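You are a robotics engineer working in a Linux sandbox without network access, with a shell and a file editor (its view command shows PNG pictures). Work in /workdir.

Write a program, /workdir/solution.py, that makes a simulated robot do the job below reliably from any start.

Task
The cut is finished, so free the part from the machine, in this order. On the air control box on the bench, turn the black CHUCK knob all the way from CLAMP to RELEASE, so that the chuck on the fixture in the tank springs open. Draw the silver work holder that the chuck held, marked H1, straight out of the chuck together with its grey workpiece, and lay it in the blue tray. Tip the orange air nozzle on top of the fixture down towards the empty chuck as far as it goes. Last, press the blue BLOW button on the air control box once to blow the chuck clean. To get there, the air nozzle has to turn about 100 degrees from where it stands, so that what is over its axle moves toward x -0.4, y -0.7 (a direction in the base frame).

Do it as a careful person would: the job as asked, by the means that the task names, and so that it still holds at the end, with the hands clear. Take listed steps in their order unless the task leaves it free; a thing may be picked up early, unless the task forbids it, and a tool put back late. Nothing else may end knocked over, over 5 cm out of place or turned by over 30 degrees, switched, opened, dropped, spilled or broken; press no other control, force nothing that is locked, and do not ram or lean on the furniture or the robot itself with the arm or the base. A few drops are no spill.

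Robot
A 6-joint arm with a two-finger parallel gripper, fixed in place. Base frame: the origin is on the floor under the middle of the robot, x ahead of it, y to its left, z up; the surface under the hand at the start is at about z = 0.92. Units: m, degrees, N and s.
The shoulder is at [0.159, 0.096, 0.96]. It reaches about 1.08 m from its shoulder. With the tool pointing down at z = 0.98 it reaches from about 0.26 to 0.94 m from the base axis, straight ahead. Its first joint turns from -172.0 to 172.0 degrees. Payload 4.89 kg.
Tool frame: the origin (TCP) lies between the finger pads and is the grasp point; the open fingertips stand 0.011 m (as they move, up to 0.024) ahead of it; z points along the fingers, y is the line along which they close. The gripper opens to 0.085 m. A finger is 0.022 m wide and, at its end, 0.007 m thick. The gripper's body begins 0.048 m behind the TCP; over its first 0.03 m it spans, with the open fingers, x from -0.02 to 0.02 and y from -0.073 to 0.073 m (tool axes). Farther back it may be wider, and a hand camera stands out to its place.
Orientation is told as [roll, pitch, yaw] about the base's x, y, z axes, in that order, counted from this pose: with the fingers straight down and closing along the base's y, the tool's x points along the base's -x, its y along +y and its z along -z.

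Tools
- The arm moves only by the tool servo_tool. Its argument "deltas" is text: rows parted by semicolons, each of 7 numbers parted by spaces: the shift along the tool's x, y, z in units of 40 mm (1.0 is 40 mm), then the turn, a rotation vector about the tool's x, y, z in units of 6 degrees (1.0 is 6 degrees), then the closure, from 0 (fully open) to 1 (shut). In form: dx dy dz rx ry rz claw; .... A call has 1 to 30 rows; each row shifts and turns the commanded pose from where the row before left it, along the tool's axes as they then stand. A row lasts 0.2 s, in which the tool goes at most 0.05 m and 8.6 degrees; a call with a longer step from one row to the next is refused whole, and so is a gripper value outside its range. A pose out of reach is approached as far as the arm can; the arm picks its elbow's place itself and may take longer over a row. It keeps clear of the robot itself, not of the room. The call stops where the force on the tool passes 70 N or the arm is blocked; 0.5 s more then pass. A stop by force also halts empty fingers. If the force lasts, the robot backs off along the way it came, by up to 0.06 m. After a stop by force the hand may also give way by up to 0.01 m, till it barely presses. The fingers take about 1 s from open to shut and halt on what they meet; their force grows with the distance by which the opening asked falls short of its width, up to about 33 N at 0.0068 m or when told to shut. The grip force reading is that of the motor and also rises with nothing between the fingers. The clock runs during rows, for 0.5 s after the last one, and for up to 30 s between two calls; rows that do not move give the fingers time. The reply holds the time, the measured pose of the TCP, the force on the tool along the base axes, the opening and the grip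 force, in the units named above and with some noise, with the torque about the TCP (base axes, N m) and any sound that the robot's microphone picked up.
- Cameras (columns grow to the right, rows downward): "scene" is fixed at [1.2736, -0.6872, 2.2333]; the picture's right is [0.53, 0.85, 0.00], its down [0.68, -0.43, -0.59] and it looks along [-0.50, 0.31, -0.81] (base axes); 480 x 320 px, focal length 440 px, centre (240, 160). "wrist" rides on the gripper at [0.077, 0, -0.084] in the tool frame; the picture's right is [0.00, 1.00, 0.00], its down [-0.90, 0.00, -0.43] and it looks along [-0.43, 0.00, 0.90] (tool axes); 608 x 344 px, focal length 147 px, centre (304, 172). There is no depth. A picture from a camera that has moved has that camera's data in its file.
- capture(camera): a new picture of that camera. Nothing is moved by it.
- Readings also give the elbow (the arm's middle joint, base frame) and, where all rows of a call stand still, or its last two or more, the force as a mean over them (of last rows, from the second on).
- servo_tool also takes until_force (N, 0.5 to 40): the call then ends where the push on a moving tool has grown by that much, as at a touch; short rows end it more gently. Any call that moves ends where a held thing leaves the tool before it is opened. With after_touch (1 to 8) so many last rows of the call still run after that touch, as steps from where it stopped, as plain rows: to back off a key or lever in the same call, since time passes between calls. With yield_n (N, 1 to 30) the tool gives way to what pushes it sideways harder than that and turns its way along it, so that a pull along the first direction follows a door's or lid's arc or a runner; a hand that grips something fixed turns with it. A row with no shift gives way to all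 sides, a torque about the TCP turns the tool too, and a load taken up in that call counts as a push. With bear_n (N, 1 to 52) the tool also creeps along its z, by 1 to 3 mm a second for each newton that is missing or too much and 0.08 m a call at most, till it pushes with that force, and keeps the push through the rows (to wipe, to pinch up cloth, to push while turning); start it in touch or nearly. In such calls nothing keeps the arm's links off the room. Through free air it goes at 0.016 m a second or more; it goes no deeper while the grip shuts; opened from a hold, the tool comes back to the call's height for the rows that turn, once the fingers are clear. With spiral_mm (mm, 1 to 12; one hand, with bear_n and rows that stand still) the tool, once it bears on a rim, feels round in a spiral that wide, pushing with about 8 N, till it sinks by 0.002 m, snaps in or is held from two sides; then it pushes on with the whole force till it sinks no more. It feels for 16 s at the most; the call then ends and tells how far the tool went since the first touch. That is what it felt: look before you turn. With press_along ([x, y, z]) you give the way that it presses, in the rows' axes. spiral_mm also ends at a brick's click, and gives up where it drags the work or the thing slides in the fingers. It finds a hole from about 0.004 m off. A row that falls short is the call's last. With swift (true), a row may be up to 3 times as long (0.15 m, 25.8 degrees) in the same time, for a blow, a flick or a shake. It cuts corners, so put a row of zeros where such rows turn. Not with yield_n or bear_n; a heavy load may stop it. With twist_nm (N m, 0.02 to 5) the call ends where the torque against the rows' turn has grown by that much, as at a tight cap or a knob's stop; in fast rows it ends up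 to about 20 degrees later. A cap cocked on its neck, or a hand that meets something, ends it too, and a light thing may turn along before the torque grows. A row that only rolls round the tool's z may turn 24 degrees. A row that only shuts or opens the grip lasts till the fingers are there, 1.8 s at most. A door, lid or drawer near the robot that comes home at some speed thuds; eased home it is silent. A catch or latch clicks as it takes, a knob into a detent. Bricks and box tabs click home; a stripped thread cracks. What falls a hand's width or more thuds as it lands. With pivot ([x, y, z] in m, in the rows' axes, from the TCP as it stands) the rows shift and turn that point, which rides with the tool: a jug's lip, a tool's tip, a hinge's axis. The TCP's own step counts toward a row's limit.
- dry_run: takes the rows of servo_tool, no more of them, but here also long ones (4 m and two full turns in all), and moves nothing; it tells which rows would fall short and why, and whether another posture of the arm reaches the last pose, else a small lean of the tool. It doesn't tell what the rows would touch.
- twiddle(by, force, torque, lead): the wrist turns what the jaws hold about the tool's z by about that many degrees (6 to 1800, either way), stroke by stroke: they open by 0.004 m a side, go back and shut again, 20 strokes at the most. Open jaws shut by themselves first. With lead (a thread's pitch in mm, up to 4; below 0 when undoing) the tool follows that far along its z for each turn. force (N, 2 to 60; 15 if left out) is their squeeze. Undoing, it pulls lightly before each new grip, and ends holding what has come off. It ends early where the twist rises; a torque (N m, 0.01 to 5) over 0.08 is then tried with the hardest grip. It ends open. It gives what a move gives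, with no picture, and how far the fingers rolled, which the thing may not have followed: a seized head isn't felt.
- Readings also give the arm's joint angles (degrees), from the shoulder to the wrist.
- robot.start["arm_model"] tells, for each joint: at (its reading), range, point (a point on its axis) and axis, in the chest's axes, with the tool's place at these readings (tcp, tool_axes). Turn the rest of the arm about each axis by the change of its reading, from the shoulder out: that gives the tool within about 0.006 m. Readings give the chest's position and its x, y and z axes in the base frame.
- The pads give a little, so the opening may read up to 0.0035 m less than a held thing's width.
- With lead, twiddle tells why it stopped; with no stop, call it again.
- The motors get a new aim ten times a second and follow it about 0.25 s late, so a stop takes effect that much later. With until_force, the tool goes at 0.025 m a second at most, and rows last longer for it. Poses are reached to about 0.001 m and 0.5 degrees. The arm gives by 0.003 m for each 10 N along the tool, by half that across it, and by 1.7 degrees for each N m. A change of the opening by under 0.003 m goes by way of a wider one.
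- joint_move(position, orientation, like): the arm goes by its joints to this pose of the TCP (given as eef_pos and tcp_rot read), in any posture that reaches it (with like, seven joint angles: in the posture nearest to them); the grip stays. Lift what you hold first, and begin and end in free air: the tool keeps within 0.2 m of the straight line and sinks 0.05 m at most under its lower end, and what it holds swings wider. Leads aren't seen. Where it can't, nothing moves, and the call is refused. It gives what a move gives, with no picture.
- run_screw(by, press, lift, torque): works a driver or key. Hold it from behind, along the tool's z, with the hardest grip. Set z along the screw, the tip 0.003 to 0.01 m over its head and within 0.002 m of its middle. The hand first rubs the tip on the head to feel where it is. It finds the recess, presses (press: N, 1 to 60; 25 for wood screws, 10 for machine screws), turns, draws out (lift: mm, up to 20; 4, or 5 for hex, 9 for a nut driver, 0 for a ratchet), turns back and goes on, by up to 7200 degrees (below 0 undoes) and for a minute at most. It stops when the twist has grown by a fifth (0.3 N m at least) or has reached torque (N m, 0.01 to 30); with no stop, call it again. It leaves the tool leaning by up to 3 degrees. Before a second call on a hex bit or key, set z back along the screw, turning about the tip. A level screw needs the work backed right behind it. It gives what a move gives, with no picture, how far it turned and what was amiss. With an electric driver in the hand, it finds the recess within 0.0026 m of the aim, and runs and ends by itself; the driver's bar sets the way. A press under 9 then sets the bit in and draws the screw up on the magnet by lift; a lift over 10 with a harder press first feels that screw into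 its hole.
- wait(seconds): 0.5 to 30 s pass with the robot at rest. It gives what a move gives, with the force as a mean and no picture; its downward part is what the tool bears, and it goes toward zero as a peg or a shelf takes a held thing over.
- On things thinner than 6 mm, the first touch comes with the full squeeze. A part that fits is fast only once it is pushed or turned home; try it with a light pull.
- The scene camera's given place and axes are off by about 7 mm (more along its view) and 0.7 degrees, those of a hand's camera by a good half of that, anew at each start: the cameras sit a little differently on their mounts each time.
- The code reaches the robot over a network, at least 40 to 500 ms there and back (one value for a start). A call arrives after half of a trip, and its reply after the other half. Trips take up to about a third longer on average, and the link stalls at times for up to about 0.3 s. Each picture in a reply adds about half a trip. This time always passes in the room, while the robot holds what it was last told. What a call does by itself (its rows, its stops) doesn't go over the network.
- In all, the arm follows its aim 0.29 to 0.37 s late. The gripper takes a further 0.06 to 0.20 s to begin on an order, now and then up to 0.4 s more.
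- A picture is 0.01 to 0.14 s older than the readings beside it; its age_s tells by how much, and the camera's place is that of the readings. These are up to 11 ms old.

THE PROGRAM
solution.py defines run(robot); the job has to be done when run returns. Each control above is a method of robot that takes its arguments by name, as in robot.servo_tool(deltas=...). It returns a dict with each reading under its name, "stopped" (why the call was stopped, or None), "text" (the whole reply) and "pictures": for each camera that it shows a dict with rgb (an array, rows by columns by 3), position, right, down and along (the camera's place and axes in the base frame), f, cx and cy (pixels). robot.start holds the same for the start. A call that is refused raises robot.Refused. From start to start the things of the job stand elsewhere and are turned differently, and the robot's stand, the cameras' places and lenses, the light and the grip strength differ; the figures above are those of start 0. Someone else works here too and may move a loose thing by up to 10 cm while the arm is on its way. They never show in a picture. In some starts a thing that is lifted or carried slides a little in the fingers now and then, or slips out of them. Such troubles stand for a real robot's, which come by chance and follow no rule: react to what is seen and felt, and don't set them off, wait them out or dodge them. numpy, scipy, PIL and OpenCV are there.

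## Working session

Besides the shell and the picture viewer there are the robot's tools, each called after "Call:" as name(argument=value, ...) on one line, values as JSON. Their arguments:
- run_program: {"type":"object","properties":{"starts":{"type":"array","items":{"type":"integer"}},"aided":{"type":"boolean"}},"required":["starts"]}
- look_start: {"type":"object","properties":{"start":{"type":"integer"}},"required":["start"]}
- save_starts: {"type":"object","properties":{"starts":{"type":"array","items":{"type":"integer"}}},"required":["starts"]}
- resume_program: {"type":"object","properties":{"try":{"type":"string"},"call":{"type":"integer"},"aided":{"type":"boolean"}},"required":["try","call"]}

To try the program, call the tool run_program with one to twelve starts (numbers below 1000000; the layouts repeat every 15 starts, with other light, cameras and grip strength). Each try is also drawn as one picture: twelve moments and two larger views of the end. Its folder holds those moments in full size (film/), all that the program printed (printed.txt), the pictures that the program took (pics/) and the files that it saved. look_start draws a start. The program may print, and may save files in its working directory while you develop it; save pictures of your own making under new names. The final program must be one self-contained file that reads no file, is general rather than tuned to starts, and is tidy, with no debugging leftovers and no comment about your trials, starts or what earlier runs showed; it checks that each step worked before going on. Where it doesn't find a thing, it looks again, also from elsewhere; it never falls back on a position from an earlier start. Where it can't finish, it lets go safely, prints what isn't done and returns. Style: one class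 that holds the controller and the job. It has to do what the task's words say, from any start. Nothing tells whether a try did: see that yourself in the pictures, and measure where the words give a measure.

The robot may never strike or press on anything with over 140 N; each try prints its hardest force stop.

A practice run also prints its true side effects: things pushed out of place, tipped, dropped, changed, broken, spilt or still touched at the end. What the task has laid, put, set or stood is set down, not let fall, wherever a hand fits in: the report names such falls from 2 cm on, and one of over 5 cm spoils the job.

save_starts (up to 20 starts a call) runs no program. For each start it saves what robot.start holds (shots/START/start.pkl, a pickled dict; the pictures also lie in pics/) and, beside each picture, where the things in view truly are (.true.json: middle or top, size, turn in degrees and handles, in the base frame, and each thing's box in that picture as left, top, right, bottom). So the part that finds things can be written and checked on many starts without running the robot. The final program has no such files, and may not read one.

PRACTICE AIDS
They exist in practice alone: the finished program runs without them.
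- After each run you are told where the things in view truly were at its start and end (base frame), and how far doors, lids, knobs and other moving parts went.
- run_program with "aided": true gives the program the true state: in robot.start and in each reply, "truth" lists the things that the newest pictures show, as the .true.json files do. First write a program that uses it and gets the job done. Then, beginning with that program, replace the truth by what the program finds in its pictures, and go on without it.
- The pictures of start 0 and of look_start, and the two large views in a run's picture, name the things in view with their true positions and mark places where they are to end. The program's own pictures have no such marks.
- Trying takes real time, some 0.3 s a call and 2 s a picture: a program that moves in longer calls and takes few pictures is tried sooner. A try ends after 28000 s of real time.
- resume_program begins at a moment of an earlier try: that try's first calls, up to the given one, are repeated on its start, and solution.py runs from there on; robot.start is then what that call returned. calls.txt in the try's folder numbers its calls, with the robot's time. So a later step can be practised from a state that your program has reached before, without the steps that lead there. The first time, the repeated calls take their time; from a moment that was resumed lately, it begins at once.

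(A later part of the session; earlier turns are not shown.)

View /workdir/pics/m_scene0.png

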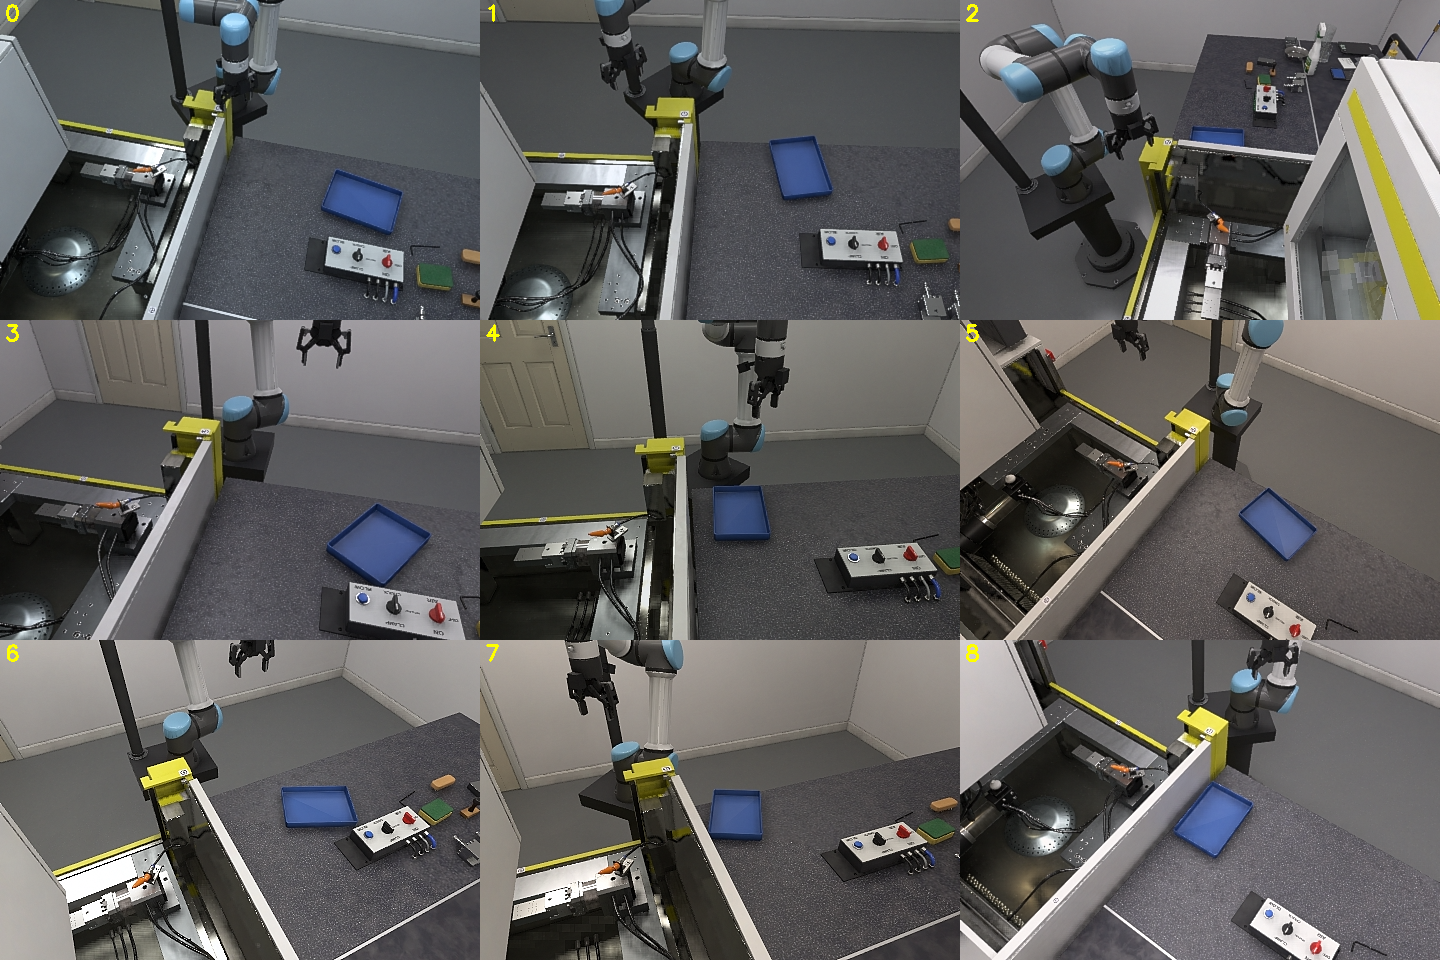

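View /workdir/pics/m_wrist0.png

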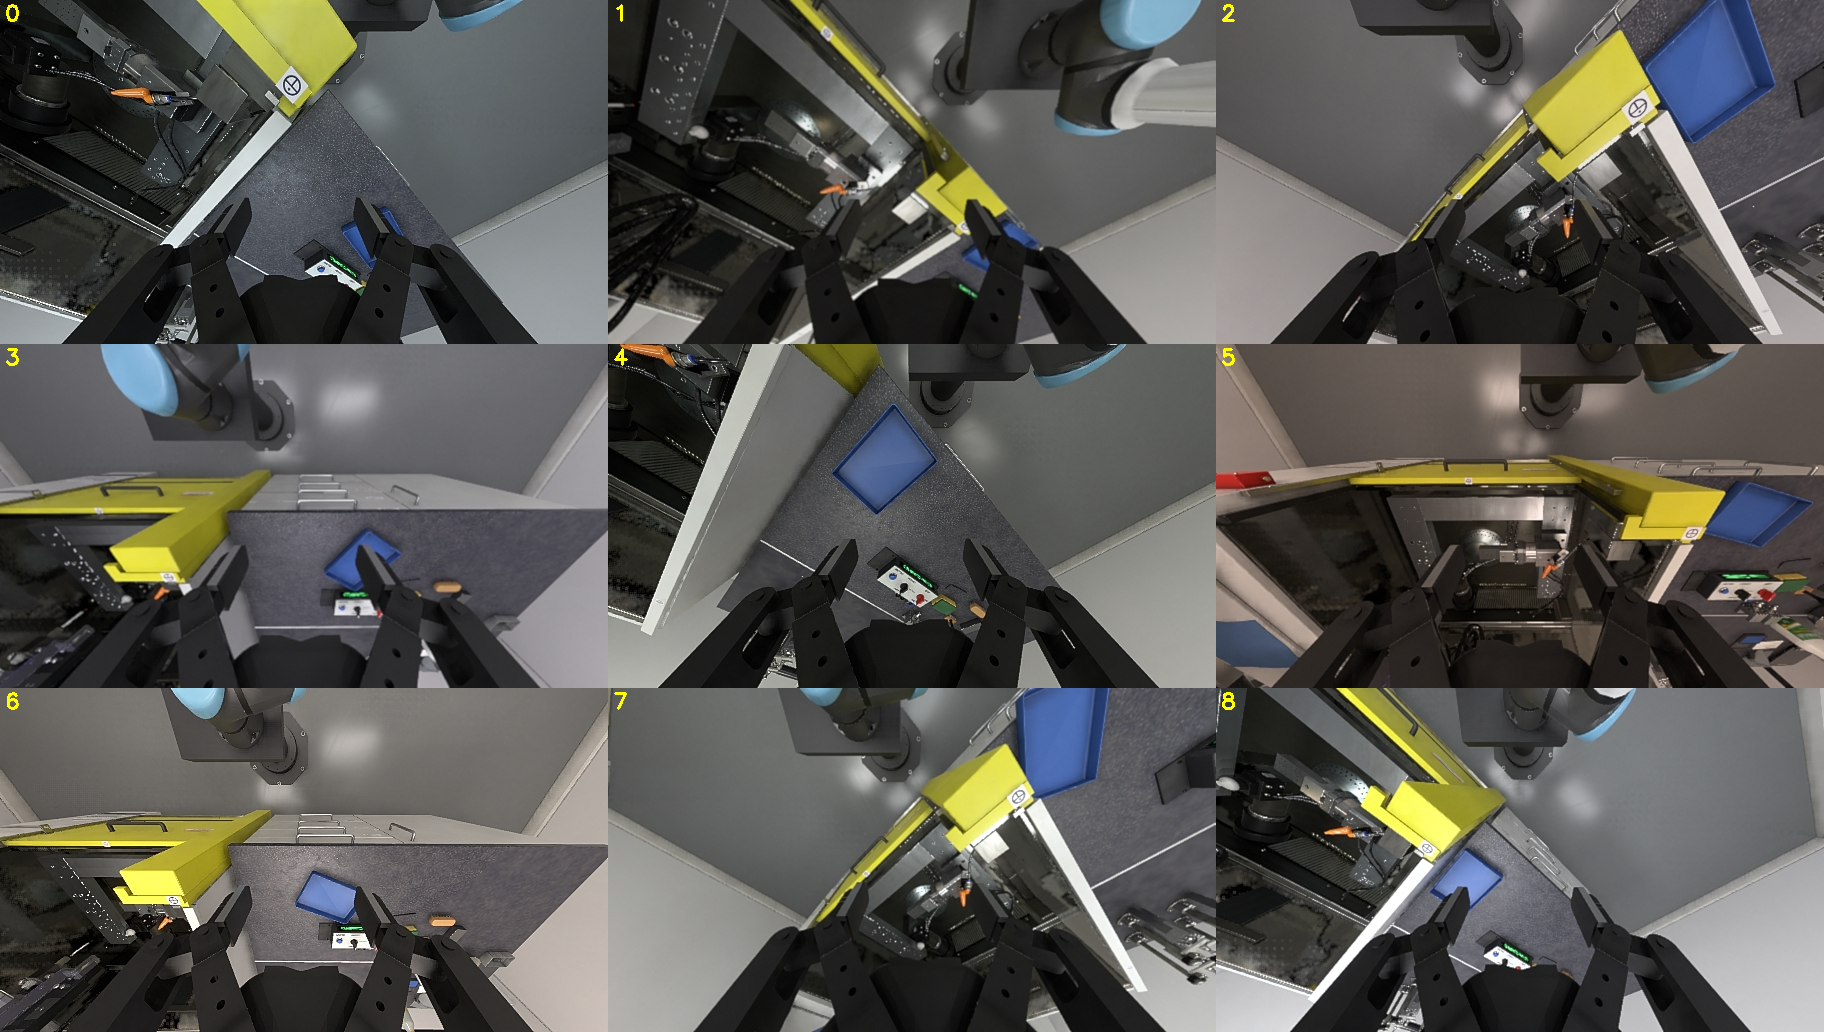

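View /workdir/pics/m_scene1.png

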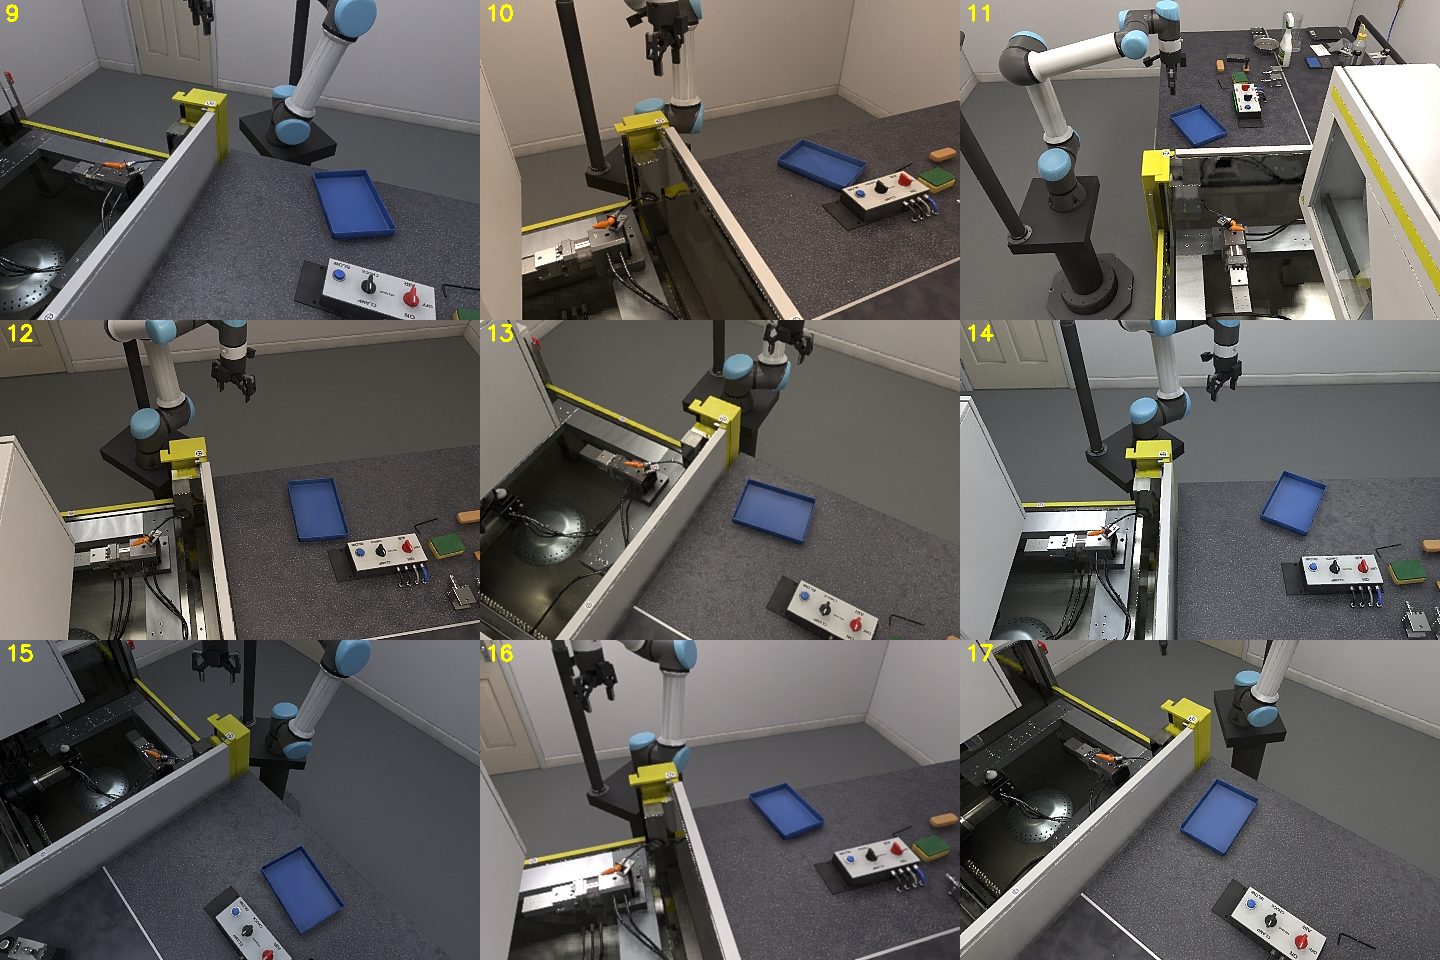

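Call:
look_start(start=5)

```text
t: 0.0
eef_pos: [0.42, -0.2199, 1.2795]
tcp_rot: [0.0, 0.0, 0.0]
wrist_force: [-1.0, -0.2, 0.1]
wrist_torque: [-0.03, -0.03, 0.05]
width: 0.0848
grip_force: 0.1
joint angles: [-49.9, -8.9, 0.0, 77.7, 68.8, 90.0, -50.0]
elbow: [0.0221, 0.054, 1.3789]
chest position: [-0.0001, 0.0001, 0.96]
chest axes: [[1.0, 0.0, 0.0], [0.0, 1.0, 0.0], [0.0, 0.0, 1.0]]
pictures: runs/002_start5/pics/000_scene.png, runs/002_start5/pics/000_wrist.png
```

```bash
cd /workdir; cat > lib.py <<'E'
import pickle,json,cv2,numpy as np
def load(s):
    d=pickle.load(open(f'/workdir/shots/{s}/start.pkl','rb'))
    th={}
    for c in ('scene','wrist'):
        for t in json.load(open(f'/workdir/shots/{s}/pics/000_{c}.true.json'))['things']:
            th.setdefault(t['name'],t)
    return d,th
def Rz(a):
    a=np.radians(a);return np.array([[np.cos(a),-np.sin(a),0],[np.sin(a),np.cos(a),0],[0,0,1]])
def frame(th):
    h=th['work holder']; yaw=((h['yaw']+146)+180)%360-180
    o=np.array(h['centre']); o[2]=0
    return o,Rz(yaw),yaw
def ray(p,u,v):
    r=np.array(p['along'])+np.array(p['right'])*(u-p['cx'])/p['f']+np.array(p['down'])*(v-p['cy'])/p['f']
    return np.array(p['position']),r/np.linalg.norm(r)
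def proj(p,X):
    d=np.atleast_2d(X)-np.array(p['position']); z=d@np.array(p['along'])
    return np.stack([p['cx']+p['f']*(d@np.array(p['right']))/z,p['cy']+p['f']*(d@np.array(p['down']))/z],-1)
def tri(rays):
    A=np.zeros((3,3));b=np.zeros(3)
    for o,r in rays:
        M=np.eye(3)-np.outer(r,r);A+=M;b+=M@o
    X=np.linalg.solve(A,b)
    return X,[round(float(np.linalg.norm(np.cross(X-o,r))),4) for o,r in rays]
def mray(s,c,u,v):
    d,th=load(s);o,R,_=frame(th);p,r=ray(d['pictures'][c],u,v)
    return R.T@(p-o),R.T@r
E
python3 -c "
from lib import *
np.set_printoptions(precision=3,suppress=True)
for s in range(15):
    d,th=load(s);o,R,y=frame(th)
    print(s,y,'base',R.T@(-o),'j1',R.T@(np.array([.06,0,0])-o),'tcp',R.T@(np.array(d['eef_pos'])-o),'tray',R.T@(np.array(th['finished parts tray']['top'])-o),(th['finished parts tray']['yaw']-y)%180)
print('sticker',tri([mray(0,'wrist',291,84),mray(2,'wrist',1637-1216,107),mray(7,'wrist',1018-608,797-688),mray(8,'wrist',1427-1216,848-688),mray(5,'wrist',1692-1216,533-344),mray(6,'wrist',173,901-688)]))
print('post corner',tri([mray(2,'wrist',1619-1216,31),mray(7,'wrist',1005-608,744-688),mray(5,'wrist',1724-1216,491-344)]))
print('post corner2',tri([mray(2,'wrist',1553-1216,180),mray(7,'wrist',958-608,851-688),mray(5,'wrist',1624-1216,539-344)]))
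print('wall far',tri([mray(2,'wrist',1777-1216,333),mray(7,'wrist',1141-608,989-688),mray(4,'wrist',647-608,632-344)]))
print('front sticker',tri([mray(1,'wrist',826-608,33),mray(5,'wrist',1468-1216,481-344),mray(6,'wrist',105,844-688)]))
print('door top corner',tri([mray(2,'scene',1361-960,58),mray(11,'scene',1337-960,66)]))
print('door low corner',tri([mray(2,'scene',1285-960,230),mray(11,'scene',1299-960,208),mray(0,'scene',69,150),mray(1,'scene',540-480,180)]))
print('door top corner',tri([mray(0,'scene',14,36),mray(1,'scene',485-480,68),mray(12,'scene',13,436-320),mray(11,'scene',1337-960,66)]))
"

```

```text
0 -45.0 base [-0.606  0.243  0.   ] j1 [-0.564  0.285  0.   ] tcp [-0.156  0.413  1.234] tray [-0.079  0.87   0.923] 79.0
1 -45.0 base [-0.706  0.243  0.   ] j1 [-0.663  0.286  0.   ] tcp [-0.237  0.17   1.251] tray [-0.16   0.731  0.923] 10.0
2 45.0 base [-0.706  0.343  0.   ] j1 [-0.664  0.301  0.   ] tcp [-0.263  0.193  1.232] tray [-0.066  0.562  0.923] 3.0
3 0.0 base [-0.656  0.343  0.   ] j1 [-0.596  0.343  0.   ] tcp [-0.403  0.637  1.285] tray [-0.074  0.854  0.923] 145.0
4 -45.0 base [-0.606  0.443  0.   ] j1 [-0.564  0.486  0.   ] tcp [-0.158  0.598  1.276] tray [-0.12   0.532  0.923] 176.0
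5 0.0 base [-0.706  0.243  0.   ] j1 [-0.646  0.243  0.   ] tcp [-0.286  0.023  1.28 ] tray [-0.155  0.754  0.923] 75.0
6 0.0 base [-0.706  0.443  0.   ] j1 [-0.646  0.443  0.   ] tcp [-0.375  0.645  1.313] tray [-0.056  0.751  0.923] 65.0
7 45.0 base [-0.656  0.293  0.   ] j1 [-0.614  0.25   0.   ] tcp [-0.287  0.175  1.301] tray [-0.166  0.548  0.923] 156.0
8 -45.0 base [-0.655  0.193  0.   ] j1 [-0.613  0.235  0.   ] tcp [-0.365  0.45   1.317] tray [-0.047  0.477  0.923] 2.0
9 45.0 base [-0.606  0.542  0.   ] j1 [-0.564  0.5    0.   ] tcp [-0.33   0.269  1.314] tray [-0.14   0.799  0.923] 24.0
10 -45.0 base [-0.606  0.343  0.   ] j1 [-0.564  0.385  0.   ] tcp [-0.132  0.35   1.319] tray [-0.072  0.829  0.923] 27.0
11 0.0 base [-0.706  0.443  0.   ] j1 [-0.646  0.443  0.   ] tcp [-0.186  0.592  1.232] tray [-0.092  0.731  0.923] 117.0
12 45.0 base [-0.556  0.193  0.   ] j1 [-0.514  0.151  0.   ] tcp [-0.275  0.461  1.314] tray [-0.068  0.72   0.923] 177.0
13 0.0 base [-0.656  0.193  0.   ] j1 [-0.596  0.193  0.   ] tcp [-0.376  0.461  1.318] tray [-0.097  0.597  0.923] 99.0
14 -45.0 base [-0.655  0.193  0.   ] j1 [-0.613  0.235  0.   ] tcp [-0.344  0.545  1.282] tray [-0.153  0.798  0.923] 151.0
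sticker (array([-0.216,  0.34 ,  1.13 ]), [0.0044, 0.0013, 0.003, 0.0013, 0.0022, 0.0028])
post corner (array([-0.292,  0.364,  1.123]), [0.0017, 0.0037, 0.0029])
post corner2 (array([-0.212,  0.214,  1.138]), [0.005, 0.0042, 0.0031])
wall far (array([0.652, 0.349, 1.126]), [0.0042, 0.0051, 0.0015])
front sticker (array([-0.248, -0.166,  0.825]), [0.0035, 0.0016, 0.0039])
door top corner (array([0.158, 0.047, 1.616]), [0.0007, 0.0007])
door low corner (array([0.143, 0.005, 1.24 ]), [0.0035, 0.0015, 0.0067, 0.0066])
door top corner (array([0.14 , 0.008, 1.633]), [0.0068, 0.0178, 0.0231, 0.0047])
```

```bash
cd /workdir; cat > base_explore.py <<'E'
import pickle
import numpy as np
from scipy.spatial.transform import Rotation as Rot
DOWN=np.diag([-1.,1.,-1.])
def Rz(a): return Rot.from_euler('z',a,degrees=True).as_matrix()
def Ry(a): return Rot.from_euler('y',a,degrees=True).as_matrix()
def Rx(a): return Rot.from_euler('x',a,degrees=True).as_matrix()
class C:
    def __init__(s,robot):
        s.r=robot; s.take(robot.start); s.claw=0.; s.log=[]
    def take(s,rep):
        s.rep=rep; s.p=np.array(rep['eef_pos']); s.R=Rot.from_euler('xyz',rep['tcp_rot'],degrees=True).as_matrix()@DOWN
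    def path(s,poses,step=.04,turn=8.,claw=None,hold=0,**kw):
        if claw is not None: s.claw=claw
        rows=[];p,R=s.p,s.R
        for q,Q in poses:
            q=np.array(q,float)
            rv=Rot.from_matrix(R.T@Q).as_rotvec()
            n=int(max(1,np.ceil(np.linalg.norm(q-p)/step),np.ceil(np.degrees(np.linalg.norm(rv))/turn)))
            for i in range(n):
                Ri=R@Rot.from_rotvec(rv*i/n).as_matrix()
                rows.append(np.r_[Ri.T@(q-p)/n/.04,np.degrees(rv)/n/6,s.claw])
            p,R=q,Q
        rows+= [np.r_[np.zeros(6),s.claw]]*hold
        for i in range(0,len(rows),30):
            s.take(s.r.servo_tool(deltas=';'.join(' '.join('%.5f'%v for v in r) for r in rows[i:i+30]),**kw))
            if s.rep['stopped']: break
        print('mv',np.round(p,4),'err',np.round(s.p-p,4),np.round(np.degrees(Rot.from_matrix(s.R@R.T).as_rotvec()),2),'F',s.rep['wrist_force'],'T',s.rep['wrist_torque'],'w',s.rep['width'],s.rep['grip_force'],s.rep['stopped'],list(s.rep['pictures']),s.rep['joint angles'],'t',s.rep['t'])
        return s.rep
    def move(s,p,R=None,**kw): return s.path([(p,s.R if R is None else R)],**kw)
    def snap(s,name,cam='wrist'):
        rep=s.r.capture(camera=cam)
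        s.log.append(dict(name=name,pic=rep['pictures'][cam],p=s.p,R=s.R,truth=rep.get('truth')))
        pickle.dump(s.log,open('log.pkl','wb'))
        return rep
E
cat base_explore.py > solution.py; cat >> solution.py <<'E'
def run(robot):
    c=C(robot)
    th={t['name']:t for t in robot.start['truth']}
    h=th['work holder']; yaw=((h['yaw']+146)+180)%360-180
    o=np.array(h['centre']); o[2]=0; M=Rz(yaw)
    W=lambda x,y,z:o+M@np.array([x,y,z])
    c.move(W(-.05,.8,1.28),M@DOWN)
    print(c.rep['text'])
    print(c.snap('high')['text'])
    c.move(W(.10,.864,1.12),M@DOWN); c.snap('box1')
    c.move(W(.149,.864,1.05),M@DOWN); c.snap('box2')
    c.move(W(.19,.864,1.04),M@DOWN); c.snap('box3')
    c.move(W(.149,.864,1.05),M@Rz(90)@DOWN); c.snap('box4')
    c.move(W(-.05,.7,1.28),M@DOWN)
    c.move(W(-.05,.06,1.28),M@DOWN); c.snap('fix0')
    c.move(W(-.03,.06,1.12),M@DOWN); c.snap('fix1')
    c.move(W(.02,.06,1.06),M@DOWN); c.snap('fix2')
    c.move(W(.02,.12,1.05),M@DOWN); c.snap('fix3')
    c.move(W(.02,-.02,1.05),M@DOWN)
    c.move(W(.02,-.02,.99),M@DOWN); c.snap('fix4')
    c.move(W(0,-.02,1.05),M@DOWN)
    c.move(W(0,.02,1.05),M@Rz(90)@DOWN)
    c.move(W(0,.02,.99),M@Rz(90)@DOWN); c.snap('fix5')
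    c.move(W(0,.02,1.05),M@Rz(90)@DOWN)
    c.move(W(0,.12,1.05),M@Rz(90)@DOWN); c.snap('fix6');c.snap('s','scene')
    c.move(W(0,.08,1.06),M@DOWN)
    c.move(W(0,.08,1.05),M@Rz(-90)@DOWN); c.snap('fix7')
    c.move(W(0,-.02,1.05),M@Rz(-90)@DOWN); c.snap('fix8')
    c.move(W(-.05,.06,1.28),M@DOWN)
E
```

```text
(no output)
```

Call:
run_program(starts=[3], aided=true)

```text
start 3: the program ran to its end; ended at 55 s after 36 calls; force stops 0; side effects: none; picture: runs/003_start3/film.png
truly, at the start (base frame, m): chuck valve middle [0.806, 0.521, 0.982], turned to 90.0 degrees (shut 0.0, open 90.0); work holder middle [0.656, -0.343, 0.915], turned -146.0 degrees; finished parts tray top [0.582, 0.511, 0.923], turned 145.0 degrees; air nozzle middle [0.663, -0.229, 0.994], turned to 0.0 degrees (shut 0.0, open 100.0); blow button middle [0.797, 0.456, 0.977], slid to -0.0 (shut 0.0, open 0.005)
truly, at the end (base frame, m): chuck valve middle [0.806, 0.521, 0.982], turned to 90.0 degrees (shut 0.0, open 90.0); work holder middle [0.656, -0.343, 0.915], turned -146.0 degrees; finished parts tray top [0.582, 0.511, 0.923], turned 145.0 degrees; air nozzle middle [0.663, -0.229, 0.994], turned to 0.0 degrees (shut 0.0, open 100.0); blow button middle [0.797, 0.456, 0.977], slid to -0.0 (shut 0.0, open 0.005); chuck middle [0.656, -0.3, 0.915], turned to -0.0 degrees (shut 0.0, open 360.0); metal workpiece middle [0.656, -0.42, 0.915], turned -144.0 degrees
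truly, parts that move: chuck valve turns from 0 (shut) to 90 (open) degrees: 90 at the start, 90 to 90 on the way, 90 at the end; air nozzle turns from 0 (shut) to 100 (open) degrees: 0 at the start, 0 to 0 on the way, 0 at the end; blow button slides from 0 (shut) to 5 (open) mm: -0 at the start, -0 to -0 on the way, -0 at the end; air supply valve turns from 0 (shut) to 90 (open) degrees: 90 at the start, 90 to 90 on the way, 90 at the end; chuck turns from 0 (shut) to 360 (open) degrees: -0 at the start, -0 to -0 on the way, -0 at the end; clamp screw turns from 0 (shut) to 180 (open) degrees: 0 at the start, 0 to 0 on the way, 0 at the end
, 0.0, -0.03] w 0.0849 0.2 None [] [-38.7, 17.5, 0.0, 73.1, 90.5, 90.2, -38.5] t 22.0
mv [ 0.676 -0.283  1.06 ] err [ 0.0001 -0.0002  0.0018] [ 0.1 -0.1  0.3] F [-0.5, 0.6, 0.2] T [0.02, -0.01, -0.01] w 0.0849 0.2 None [] [-36.1, 24.3, 0.0, 72.1, 96.5, 89.9, -36.4] t 24.0
mv [ 0.676 -0.223  1.05 ] err [-0.0004  0.0006 -0.0005] [ 0.1 -0.2 -0.3] F [0.5, 1.0, 0.4] T [-0.03, -0.02, -0.01] w 0.0849 0.0 None [] [-31.8, 21.2, 0.0, 78.3, 99.6, 89.8, -31.5] t 26.1
mv [ 0.676 -0.363  1.05 ] err [-0.0008 -0.0005 -0.0007] [0.3 0.3 0.3] F [-0.1, -0.1, 0.1] T [0.03, 0.0, -0.02] w 0.0849 0.0 None [] [-41.4, 30.1, 0.0, 65.1, 94.8, 90.0, -41.7] t 28.6
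mv [ 0.676 -0.363  0.99 ] err [0.0011 0.0002 0.0019] [-0.5 -0.2 -0.2] F [0.0, -0.2, -0.3] T [0.0, 0.01, 0.01] w 0.0849 0.1 None [] [-41.2, 31.2, 0.0, 72.1, 103.8, 90.2, -41.0] t 29.9
mv [ 0.656 -0.363  1.05 ] err [ 0.0005  0.0003 -0.0019] [-0.  -0.1 -0.2] F [0.2, 0.5, -0.1] T [0.03, 0.03, 0.05] w 0.0849 0.1 None [] [-42.4, 27.4, 0.0, 69.5, 97.0, 89.9, -42.2] t 32.0
mv [ 0.656 -0.323  1.05 ] err [-0.0015 -0.0005  0.0014] [ 0.  -0.1  0.3] F [0.1, -0.3, 0.9] T [-0.01, -0.01, 0.03] w 0.0849 0.0 None [] [-40.0, 24.3, 0.0, 73.6, 98.0, 89.9, -130.3] t 35.4
mv [ 0.656 -0.323  0.99 ] err [-0.0003  0.0002 -0.0005] [0.2 0.1 0.2] F [-0.3, 0.6, 0.0] T [0.01, -0.01, 0.02] w 0.0849 0.1 None [] [-39.9, 26.3, 0.0, 79.8, 105.9, 89.9, -130.0] t 36.9
mv [ 0.656 -0.323  1.05 ] err [-0.0002  0.0005  0.0003] [ 0.1  0.1 -0.4] F [0.2, -0.2, -0.4] T [0.01, 0.0, 0.01] w 0.0849 0.0 None [] [-39.9, 24.5, 0.0, 73.4, 97.8, 89.9, -129.5] t 39.0
mv [ 0.656 -0.223  1.05 ] err [-0.0002 -0.0002  0.0002] [-0.4 -0.   0.2] F [-0.8, 0.4, 0.2] T [-0.04, -0.01, 0.04] w 0.0849 0.1 None [] [-32.6, 18.6, 0.0, 81.8, 100.7, 90.3, -122.7] t 40.6
mv [ 0.656 -0.263  1.06 ] err [ 0.0002 -0.0005 -0.0001] [ 0.6 -0.1 -0.2] F [-0.2, 0.8, -0.2] T [0.0, -0.02, -0.02] w 0.0849 0.1 None [] [-35.9, 20.8, 0.0, 77.3, 97.8, 89.5, -35.7] t 45.4
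mv [ 0.656 -0.263  1.05 ] err [ 0.0004 -0.0002  0.0001] [-0.2  0.2 -0. ] F [0.9, -0.4, 0.8] T [-0.04, -0.02, 0.0] w 0.0849 0.1 None [] [-35.6, 20.9, 0.0, 78.6, 99.5, 90.3, 54.5] t 48.8
mv [ 0.656 -0.363  1.05 ] err [ 0.0009 -0.0004 -0.0005] [-0.1  0.2  0.1] F [0.4, -0.9, -0.4] T [0.03, 0.01, 0.0] w 0.0849 0.0 None [] [-42.3, 27.6, 0.0, 69.1, 96.6, 90.2, 47.6] t 51.1
mv [ 0.606 -0.283  1.28 ] err [-0.0006 -0.0001 -0.0004] [-0.2  0.   0. ] F [-0.1, 0.2, 0.5] T [0.0, -0.05, 0.03] w 0.0849 0.0 None [] [-40.0, 19.5, 0.0, 46.2, 65.8, 90.1, -40.0] t 55.2
```

```bash
cd /workdir; ls runs/003_start3 runs/003_start3/pics; head -40 runs/003_start3/printed.txt; python3 -c "
import pickle,cv2,numpy as np
L=pickle.load(open('runs/003_start3/log.pkl','rb'))
th={}
for l in L:
    for t in l['truth'] or []: th[t['name']]=t
for t in th.values(): print(t)
D={l['name']:l['pic']['rgb'] for l in L}
def m(names,f):
    ims=[cv2.resize(D[n][:,104:504],None,fx=2,fy=2,interpolation=cv2.INTER_CUBIC)[:560] for n in names]
    cv2.imwrite(f,np.vstack([np.hstack(ims[i:i+2]) for i in range(0,len(ims),2)])[:,:,::-1])
m(['box1','box2','box3','box4'],'pics/a.png');m(['fix1','fix2','fix3','fix4'],'pics/b.png');m(['fix5','fix6','fix7','fix8'],'pics/c.png')
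"
```

```text
runs/003_start3:
calls.txt
film
film.png
log.pkl
pics
printed.txt
solution.py

runs/003_start3/pics:
000_scene.json
000_scene.png
000_wrist.json
000_wrist.png
002_wrist.json
002_wrist.png
004_wrist.json
004_wrist.png
007_wrist.json
007_wrist.png
009_wrist.json
009_wrist.png
012_wrist.json
012_wrist.png
016_wrist.json
016_wrist.png
018_wrist.json
018_wrist.png
021_wrist.json
021_wrist.png
023_wrist.json
023_wrist.png
027_wrist.json
027_wrist.png
032_wrist.json
032_wrist.png
036_wrist.json
036_wrist.png
037_scene.json
037_scene.png
041_wrist.json
041_wrist.png
043_wrist.json
043_wrist.png
mv [0.606 0.457 1.28 ] err [-0.0039 -0.0021  0.0008] [ 0.2 -0.4  0. ] F [-0.2, -0.1, 0.0] T [0.0, -0.01, 0.01] w 0.0849 0.0 None [] [29.1, 45.9, 0.0, 1.3, 47.6, 90.0, 29.1] t 2.8
t: 2.8
eef_pos: [0.6021, 0.4549, 1.2808]
tcp_rot: [0.2, -0.4, 0.0]
wrist_force: [-0.2, -0.1, 0.0]
wrist_torque: [0.0, -0.01, 0.01]
width: 0.0849
grip_force: 0.0
joint angles: [29.1, 45.9, 0.0, 1.3, 47.6, 90.0, 29.1]
elbow: [0.3208, 0.153, 1.2575]
out of reach, approached as far as the arm can: row 10 (row 10: joint 3 at its end (1 is at the shoulder); short by 0.005 m and 0.0 degrees)
joints allow a turn about the tool's z of: [140.0, -200.0]
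chest position: [-0.0002, -0.0004, 0.9599]
chest axes: [[1.0, 0.0, 0.0001], [0.0, 1.0, 0.0001], [-0.0001, -0.0001, 1.0]]
taken
mv [0.756 0.521 1.12 ] err [-0.123  -0.0546  0.1248] [ 0.2 -0.3  0. ] F [-0.5, 0.2, -0.2] T [0.02, 0.02, -0.03] w 0.0849 0.1 None [] [28.7, 49.4, 0.0, 1.1, 50.9, 90.0, 28.7] t 4.8
mv [0.805 0.521 1.05 ] err [-0.1252 -0.0397  0.1363] [ 0.4 -0.5  0. ] F [-1.4, 0.1, -0.1] T [-0.04, 0.0, -0.01] w 0.0849 0.0 None [] [28.0, 54.6, 0.0, 1.2, 56.4, 89.9, 28.0] t 7.1
mv [0.846 0.521 1.04 ] err [-0.1599 -0.0383  0.1389] [ 0.5 -0.7  0. ] F [0.2, 0.1, -0.9] T [0.02, -0.04, -0.03] w 0.0849 0.1 None [] [27.8, 55.2, 0.0, 1.1, 57.2, 89.9, 27.8] t 8.9
mv [0.805 0.521 1.05 ] err [-0.1061 -0.0347  0.1119] [  1.25  -0.18 -78.69] F [-0.4, -0.2, -0.6] T [-0.03, -0.03, 0.0] w 0.0849 0.1 None [] [27.6, 56.7, 0.0, 1.1, 58.9, 89.7, 16.2] t 10.9
mv [0.606 0.357 1.28 ] err [ 0.0008 -0.0014  0.0004] [0.3 0.  0.1] F [-0.2, 0.1, 0.4] T [0.01, 0.02, -0.01] w 0.0849 0.1 None [] [21.1, 26.7, 0.0, 35.6, 62.4, 89.8, 21.0] t 13.5
mv [ 0.606 -0.283  1.28 ] err [-0.0019  0.0016  0.0033] [-0.4 -0.1 -0.2] F [-0.8, -0.3, 0.1] T [0.01, 0.0, 0.0] w 0.0849 0.1 None [] [-39.9, 19.3, 0.0, 46.0, 65.6, 90.2, -39.7] t 18.5
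mv [ 0.626 -0.283  1.12 ] err [ 0.0008  0.     -0.0006] [-0.1  0.2 -0.2] F [0.5, 0.1, 0.8] T [0.01, 0.0, -0.03] w 0.0849 0.2 None [] [-38.7, 17.5, 0.0, 73.1, 90.5, 90.2, -38.5] t 22.0
mv [ 0.676 -0.283  1.06 ] err [ 0.0001 -0.0002  0.0018] [ 0.1 -0.1  0.3] F [-0.5, 0.6, 0.2] T [0.02, -0.01, -0.01] w 0.0849 0.2 None [] [-36.1, 24.3, 0.0, 72.1, 96.5, 89.9, -36.4] t 24.0
mv [ 0.676 -0.223  1.05 ] err [-0.0004  0.0006 -0.0005] [ 0.1 -0.2 -0.3] F [0.5, 1.0, 0.4] T [-0.03, -0.02, -0.01] w 0.0849 0.0 None [] [-31.8, 21.2, 0.0, 78.3, 99.6, 89.8, -31.5] t 26.1
mv [ 0.676 -0.363  1.05 ] err [-0.0008 -0.0005 -0.0007] [0.3 0.3 0.3] F [-0.1, -0.1, 0.1] T [0.03, 0.0, -0.02] w 0.0849 0.0 None [] [-41.4, 30.1, 0.0, 65.1, 94.8, 90.0, -41.7] t 28.6
mv [ 0.676 -0.363  0.99 ] err [0.0011 0.0002 0.0019] [-0.5 -0.2 -0.2] F [0.0, -0.2, -0.3] T [0.0, 0.01, 0.01] w 0.0849 0.1 None [] [-41.2, 31.2, 0.0, 72.1, 103.8, 90.2, -41.0] t 29.9
mv [ 0.656 -0.363  1.05 ] err [ 0.0005  0.0003 -0.0019] [-0.  -0.1 -0.2] F [0.2, 0.5, -0.1] T [0.03, 0.03, 0.05] w 0.0849 0.1 None [] [-42.4, 27.4, 0.0, 69.5, 97.0, 89.9, -42.2] t 32.0
mv [ 0.656 -0.323  1.05 ] err [-0.0015 -0.0005  0.0014] [ 0.  -0.1  0.3] F [0.1, -0.3, 0.9] T [-0.01, -0.01, 0.03] w 0.0849 0.0 None [] [-40.0, 24.3, 0.0, 73.6, 98.0, 89.9, -130.3] t 35.4
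mv [ 0.656 -0.323  0.99 ] err [-0.0003  0.0002 -0.0005] [0.2 0.1 0.2] F [-0.3, 0.6, 0.0] T [0.01, -0.01, 0.02] w 0.0849 0.1 None [] [-39.9, 26.3, 0.0, 79.8, 105.9, 89.9, -130.0] t 36.9
mv [ 0.656 -0.323  1.05 ] err [-0.0002  0.0005  0.0003] [ 0.1  0.1 -0.4] F [0.2, -0.2, -0.4] T [0.01, 0.0, 0.01] w 0.0849 0.0 None [] [-39.9, 24.5, 0.0, 73.4, 97.8, 89.9, -129.5] t 39.0
mv [ 0.656 -0.223  1.05 ] err [-0.0002 -0.0002  0.0002] [-0.4 -0.   0.2] F [-0.8, 0.4, 0.2] T [-0.04, -0.01, 0.04] w 0.0849 0.1 None [] [-32.6, 18.6, 0.0, 81.8, 100.7, 90.3, -122.7] t 40.6
mv [ 0.656 -0.263  1.06 ] err [ 0.0002 -0.0005 -0.0001] [ 0.6 -0.1 -0.2] F [-0.2, 0.8, -0.2] T [0.0, -0.02, -0.02] w 0.0849 0.1 None [] [-35.9, 20.8, 0.0, 77.3, 97.8, 89.5, -35.7] t 45.4
mv [ 0.656 -0.263  1.05 ] err [ 0.0004 -0.0002  0.0001] [-0.2  0.2 -0. ] F [0.9, -0.4, 0.8] T [-0.04, -0.02, 0.0] w 0.0849 0.1 None [] [-35.6, 20.9, 0.0, 78.6, 99.5, 90.3, 54.5] t 48.8
mv [ 0.656 -0.363  1.05 ] err [ 0.0009 -0.0004 -0.0005] [-0.1  0.2  0.1] F [0.4, -0.9, -0.4] T [0.03, 0.01, 0.0] w 0.0849 0.0 None [] [-42.3, 27.6, 0.0, 69.1, 96.6, 90.2, 47.6] t 51.1
mv [ 0.606 -0.283  1.28 ] err [-0.0006 -0.0001 -0.0004] [-0.2  0.   0. ] F [-0.1, 0.2, 0.5] T [0.0, -0.05, 0.03] w 0.0849 0.0 None [] [-40.0, 19.5, 0.0, 46.2, 65.8, 90.1, -40.0] t 55.2
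{'name': 'chuck valve', 'centre': [0.806, 0.521, 0.982], 'handles': [[0.805, 0.521, 0.989]], 'moves': 'turns', 'axis': [0.0, 0.0, -1.0], 'pivot': [0.805, 0.521, 0.97], 'now': 90.0, 'shut_open': [0.0, 90.0]}
{'name': 'work holder', 'centre': [0.656, -0.343, 0.915], 'size': [0.05, 0.05, 0.1], 'yaw': -146.0, 'tilt': 90, 'foot_top_z': [0.89, 0.94]}
{'name': 'finished parts tray', 'top': [0.582, 0.511, 0.923], 'size': [0.22, 0.15], 'yaw': 145.0}
{'name': 'air nozzle', 'centre': [0.663, -0.229, 0.994], 'handles': [[0.668, -0.234, 0.999]], 'moves': 'turns', 'axis': [0.77, 0.21, -0.6], 'pivot': [0.656, -0.223, 0.988], 'now': 0.0, 'shut_open': [0.0, 100.0]}
{'name': 'blow button', 'centre': [0.797, 0.456, 0.977], 'handles': [[0.797, 0.456, 0.982]], 'moves': 'slides', 'axis': [0.0, 0.0, -1.0], 'now': -0.0, 'shut_open': [0.0, 0.005]}
{'name': 'air supply valve', 'centre': [0.806, 0.609, 0.982], 'handles': [[0.805, 0.609, 0.989]], 'moves': 'turns', 'axis': [0.0, 0.0, -1.0], 'pivot': [0.805, 0.609, 0.97], 'now': 90.0, 'shut_open': [0.0, 90.0]}
{'name': 'hex key', 'centre': [0.71, 0.74, 0.922], 'size': [0.095, 0.036, 0.005], 'yaw': -80.0, 'tilt': 0, 'foot_top_z': [0.92, 0.925], 'handles': [[0.693, 0.747, 0.922]]}
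{'name': 'sponge', 'centre': [0.8, 0.76, 0.936], 'corners': [[0.834, 0.718, 0.923], [0.826, 0.807, 0.923], [0.766, 0.802, 0.937], [0.774, 0.713, 0.949]], 'top_z': 0.952}
{'name': 'chuck', 'centre': [0.656, -0.3, 0.915], 'moves': 'turns', 'axis': [0.0, -1.0, 0.0], 'pivot': [0.656, -0.337, 0.915], 'now': -0.0, 'shut_open': [0.0, 360.0]}
{'name': 'metal workpiece', 'centre': [0.656, -0.42, 0.915], 'size': [0.026, 0.049, 0.102], 'yaw': -144.0, 'tilt': 90, 'foot_top_z': [0.902, 0.928]}
{'name': 'clamp screw', 'centre': [0.656, -0.381, 0.933], 'moves': 'turns', 'axis': [0.0, 0.0, 1.0], 'pivot': [0.656, -0.381, 0.928], 'now': 0.0, 'shut_open': [0.0, 180.0]}
```

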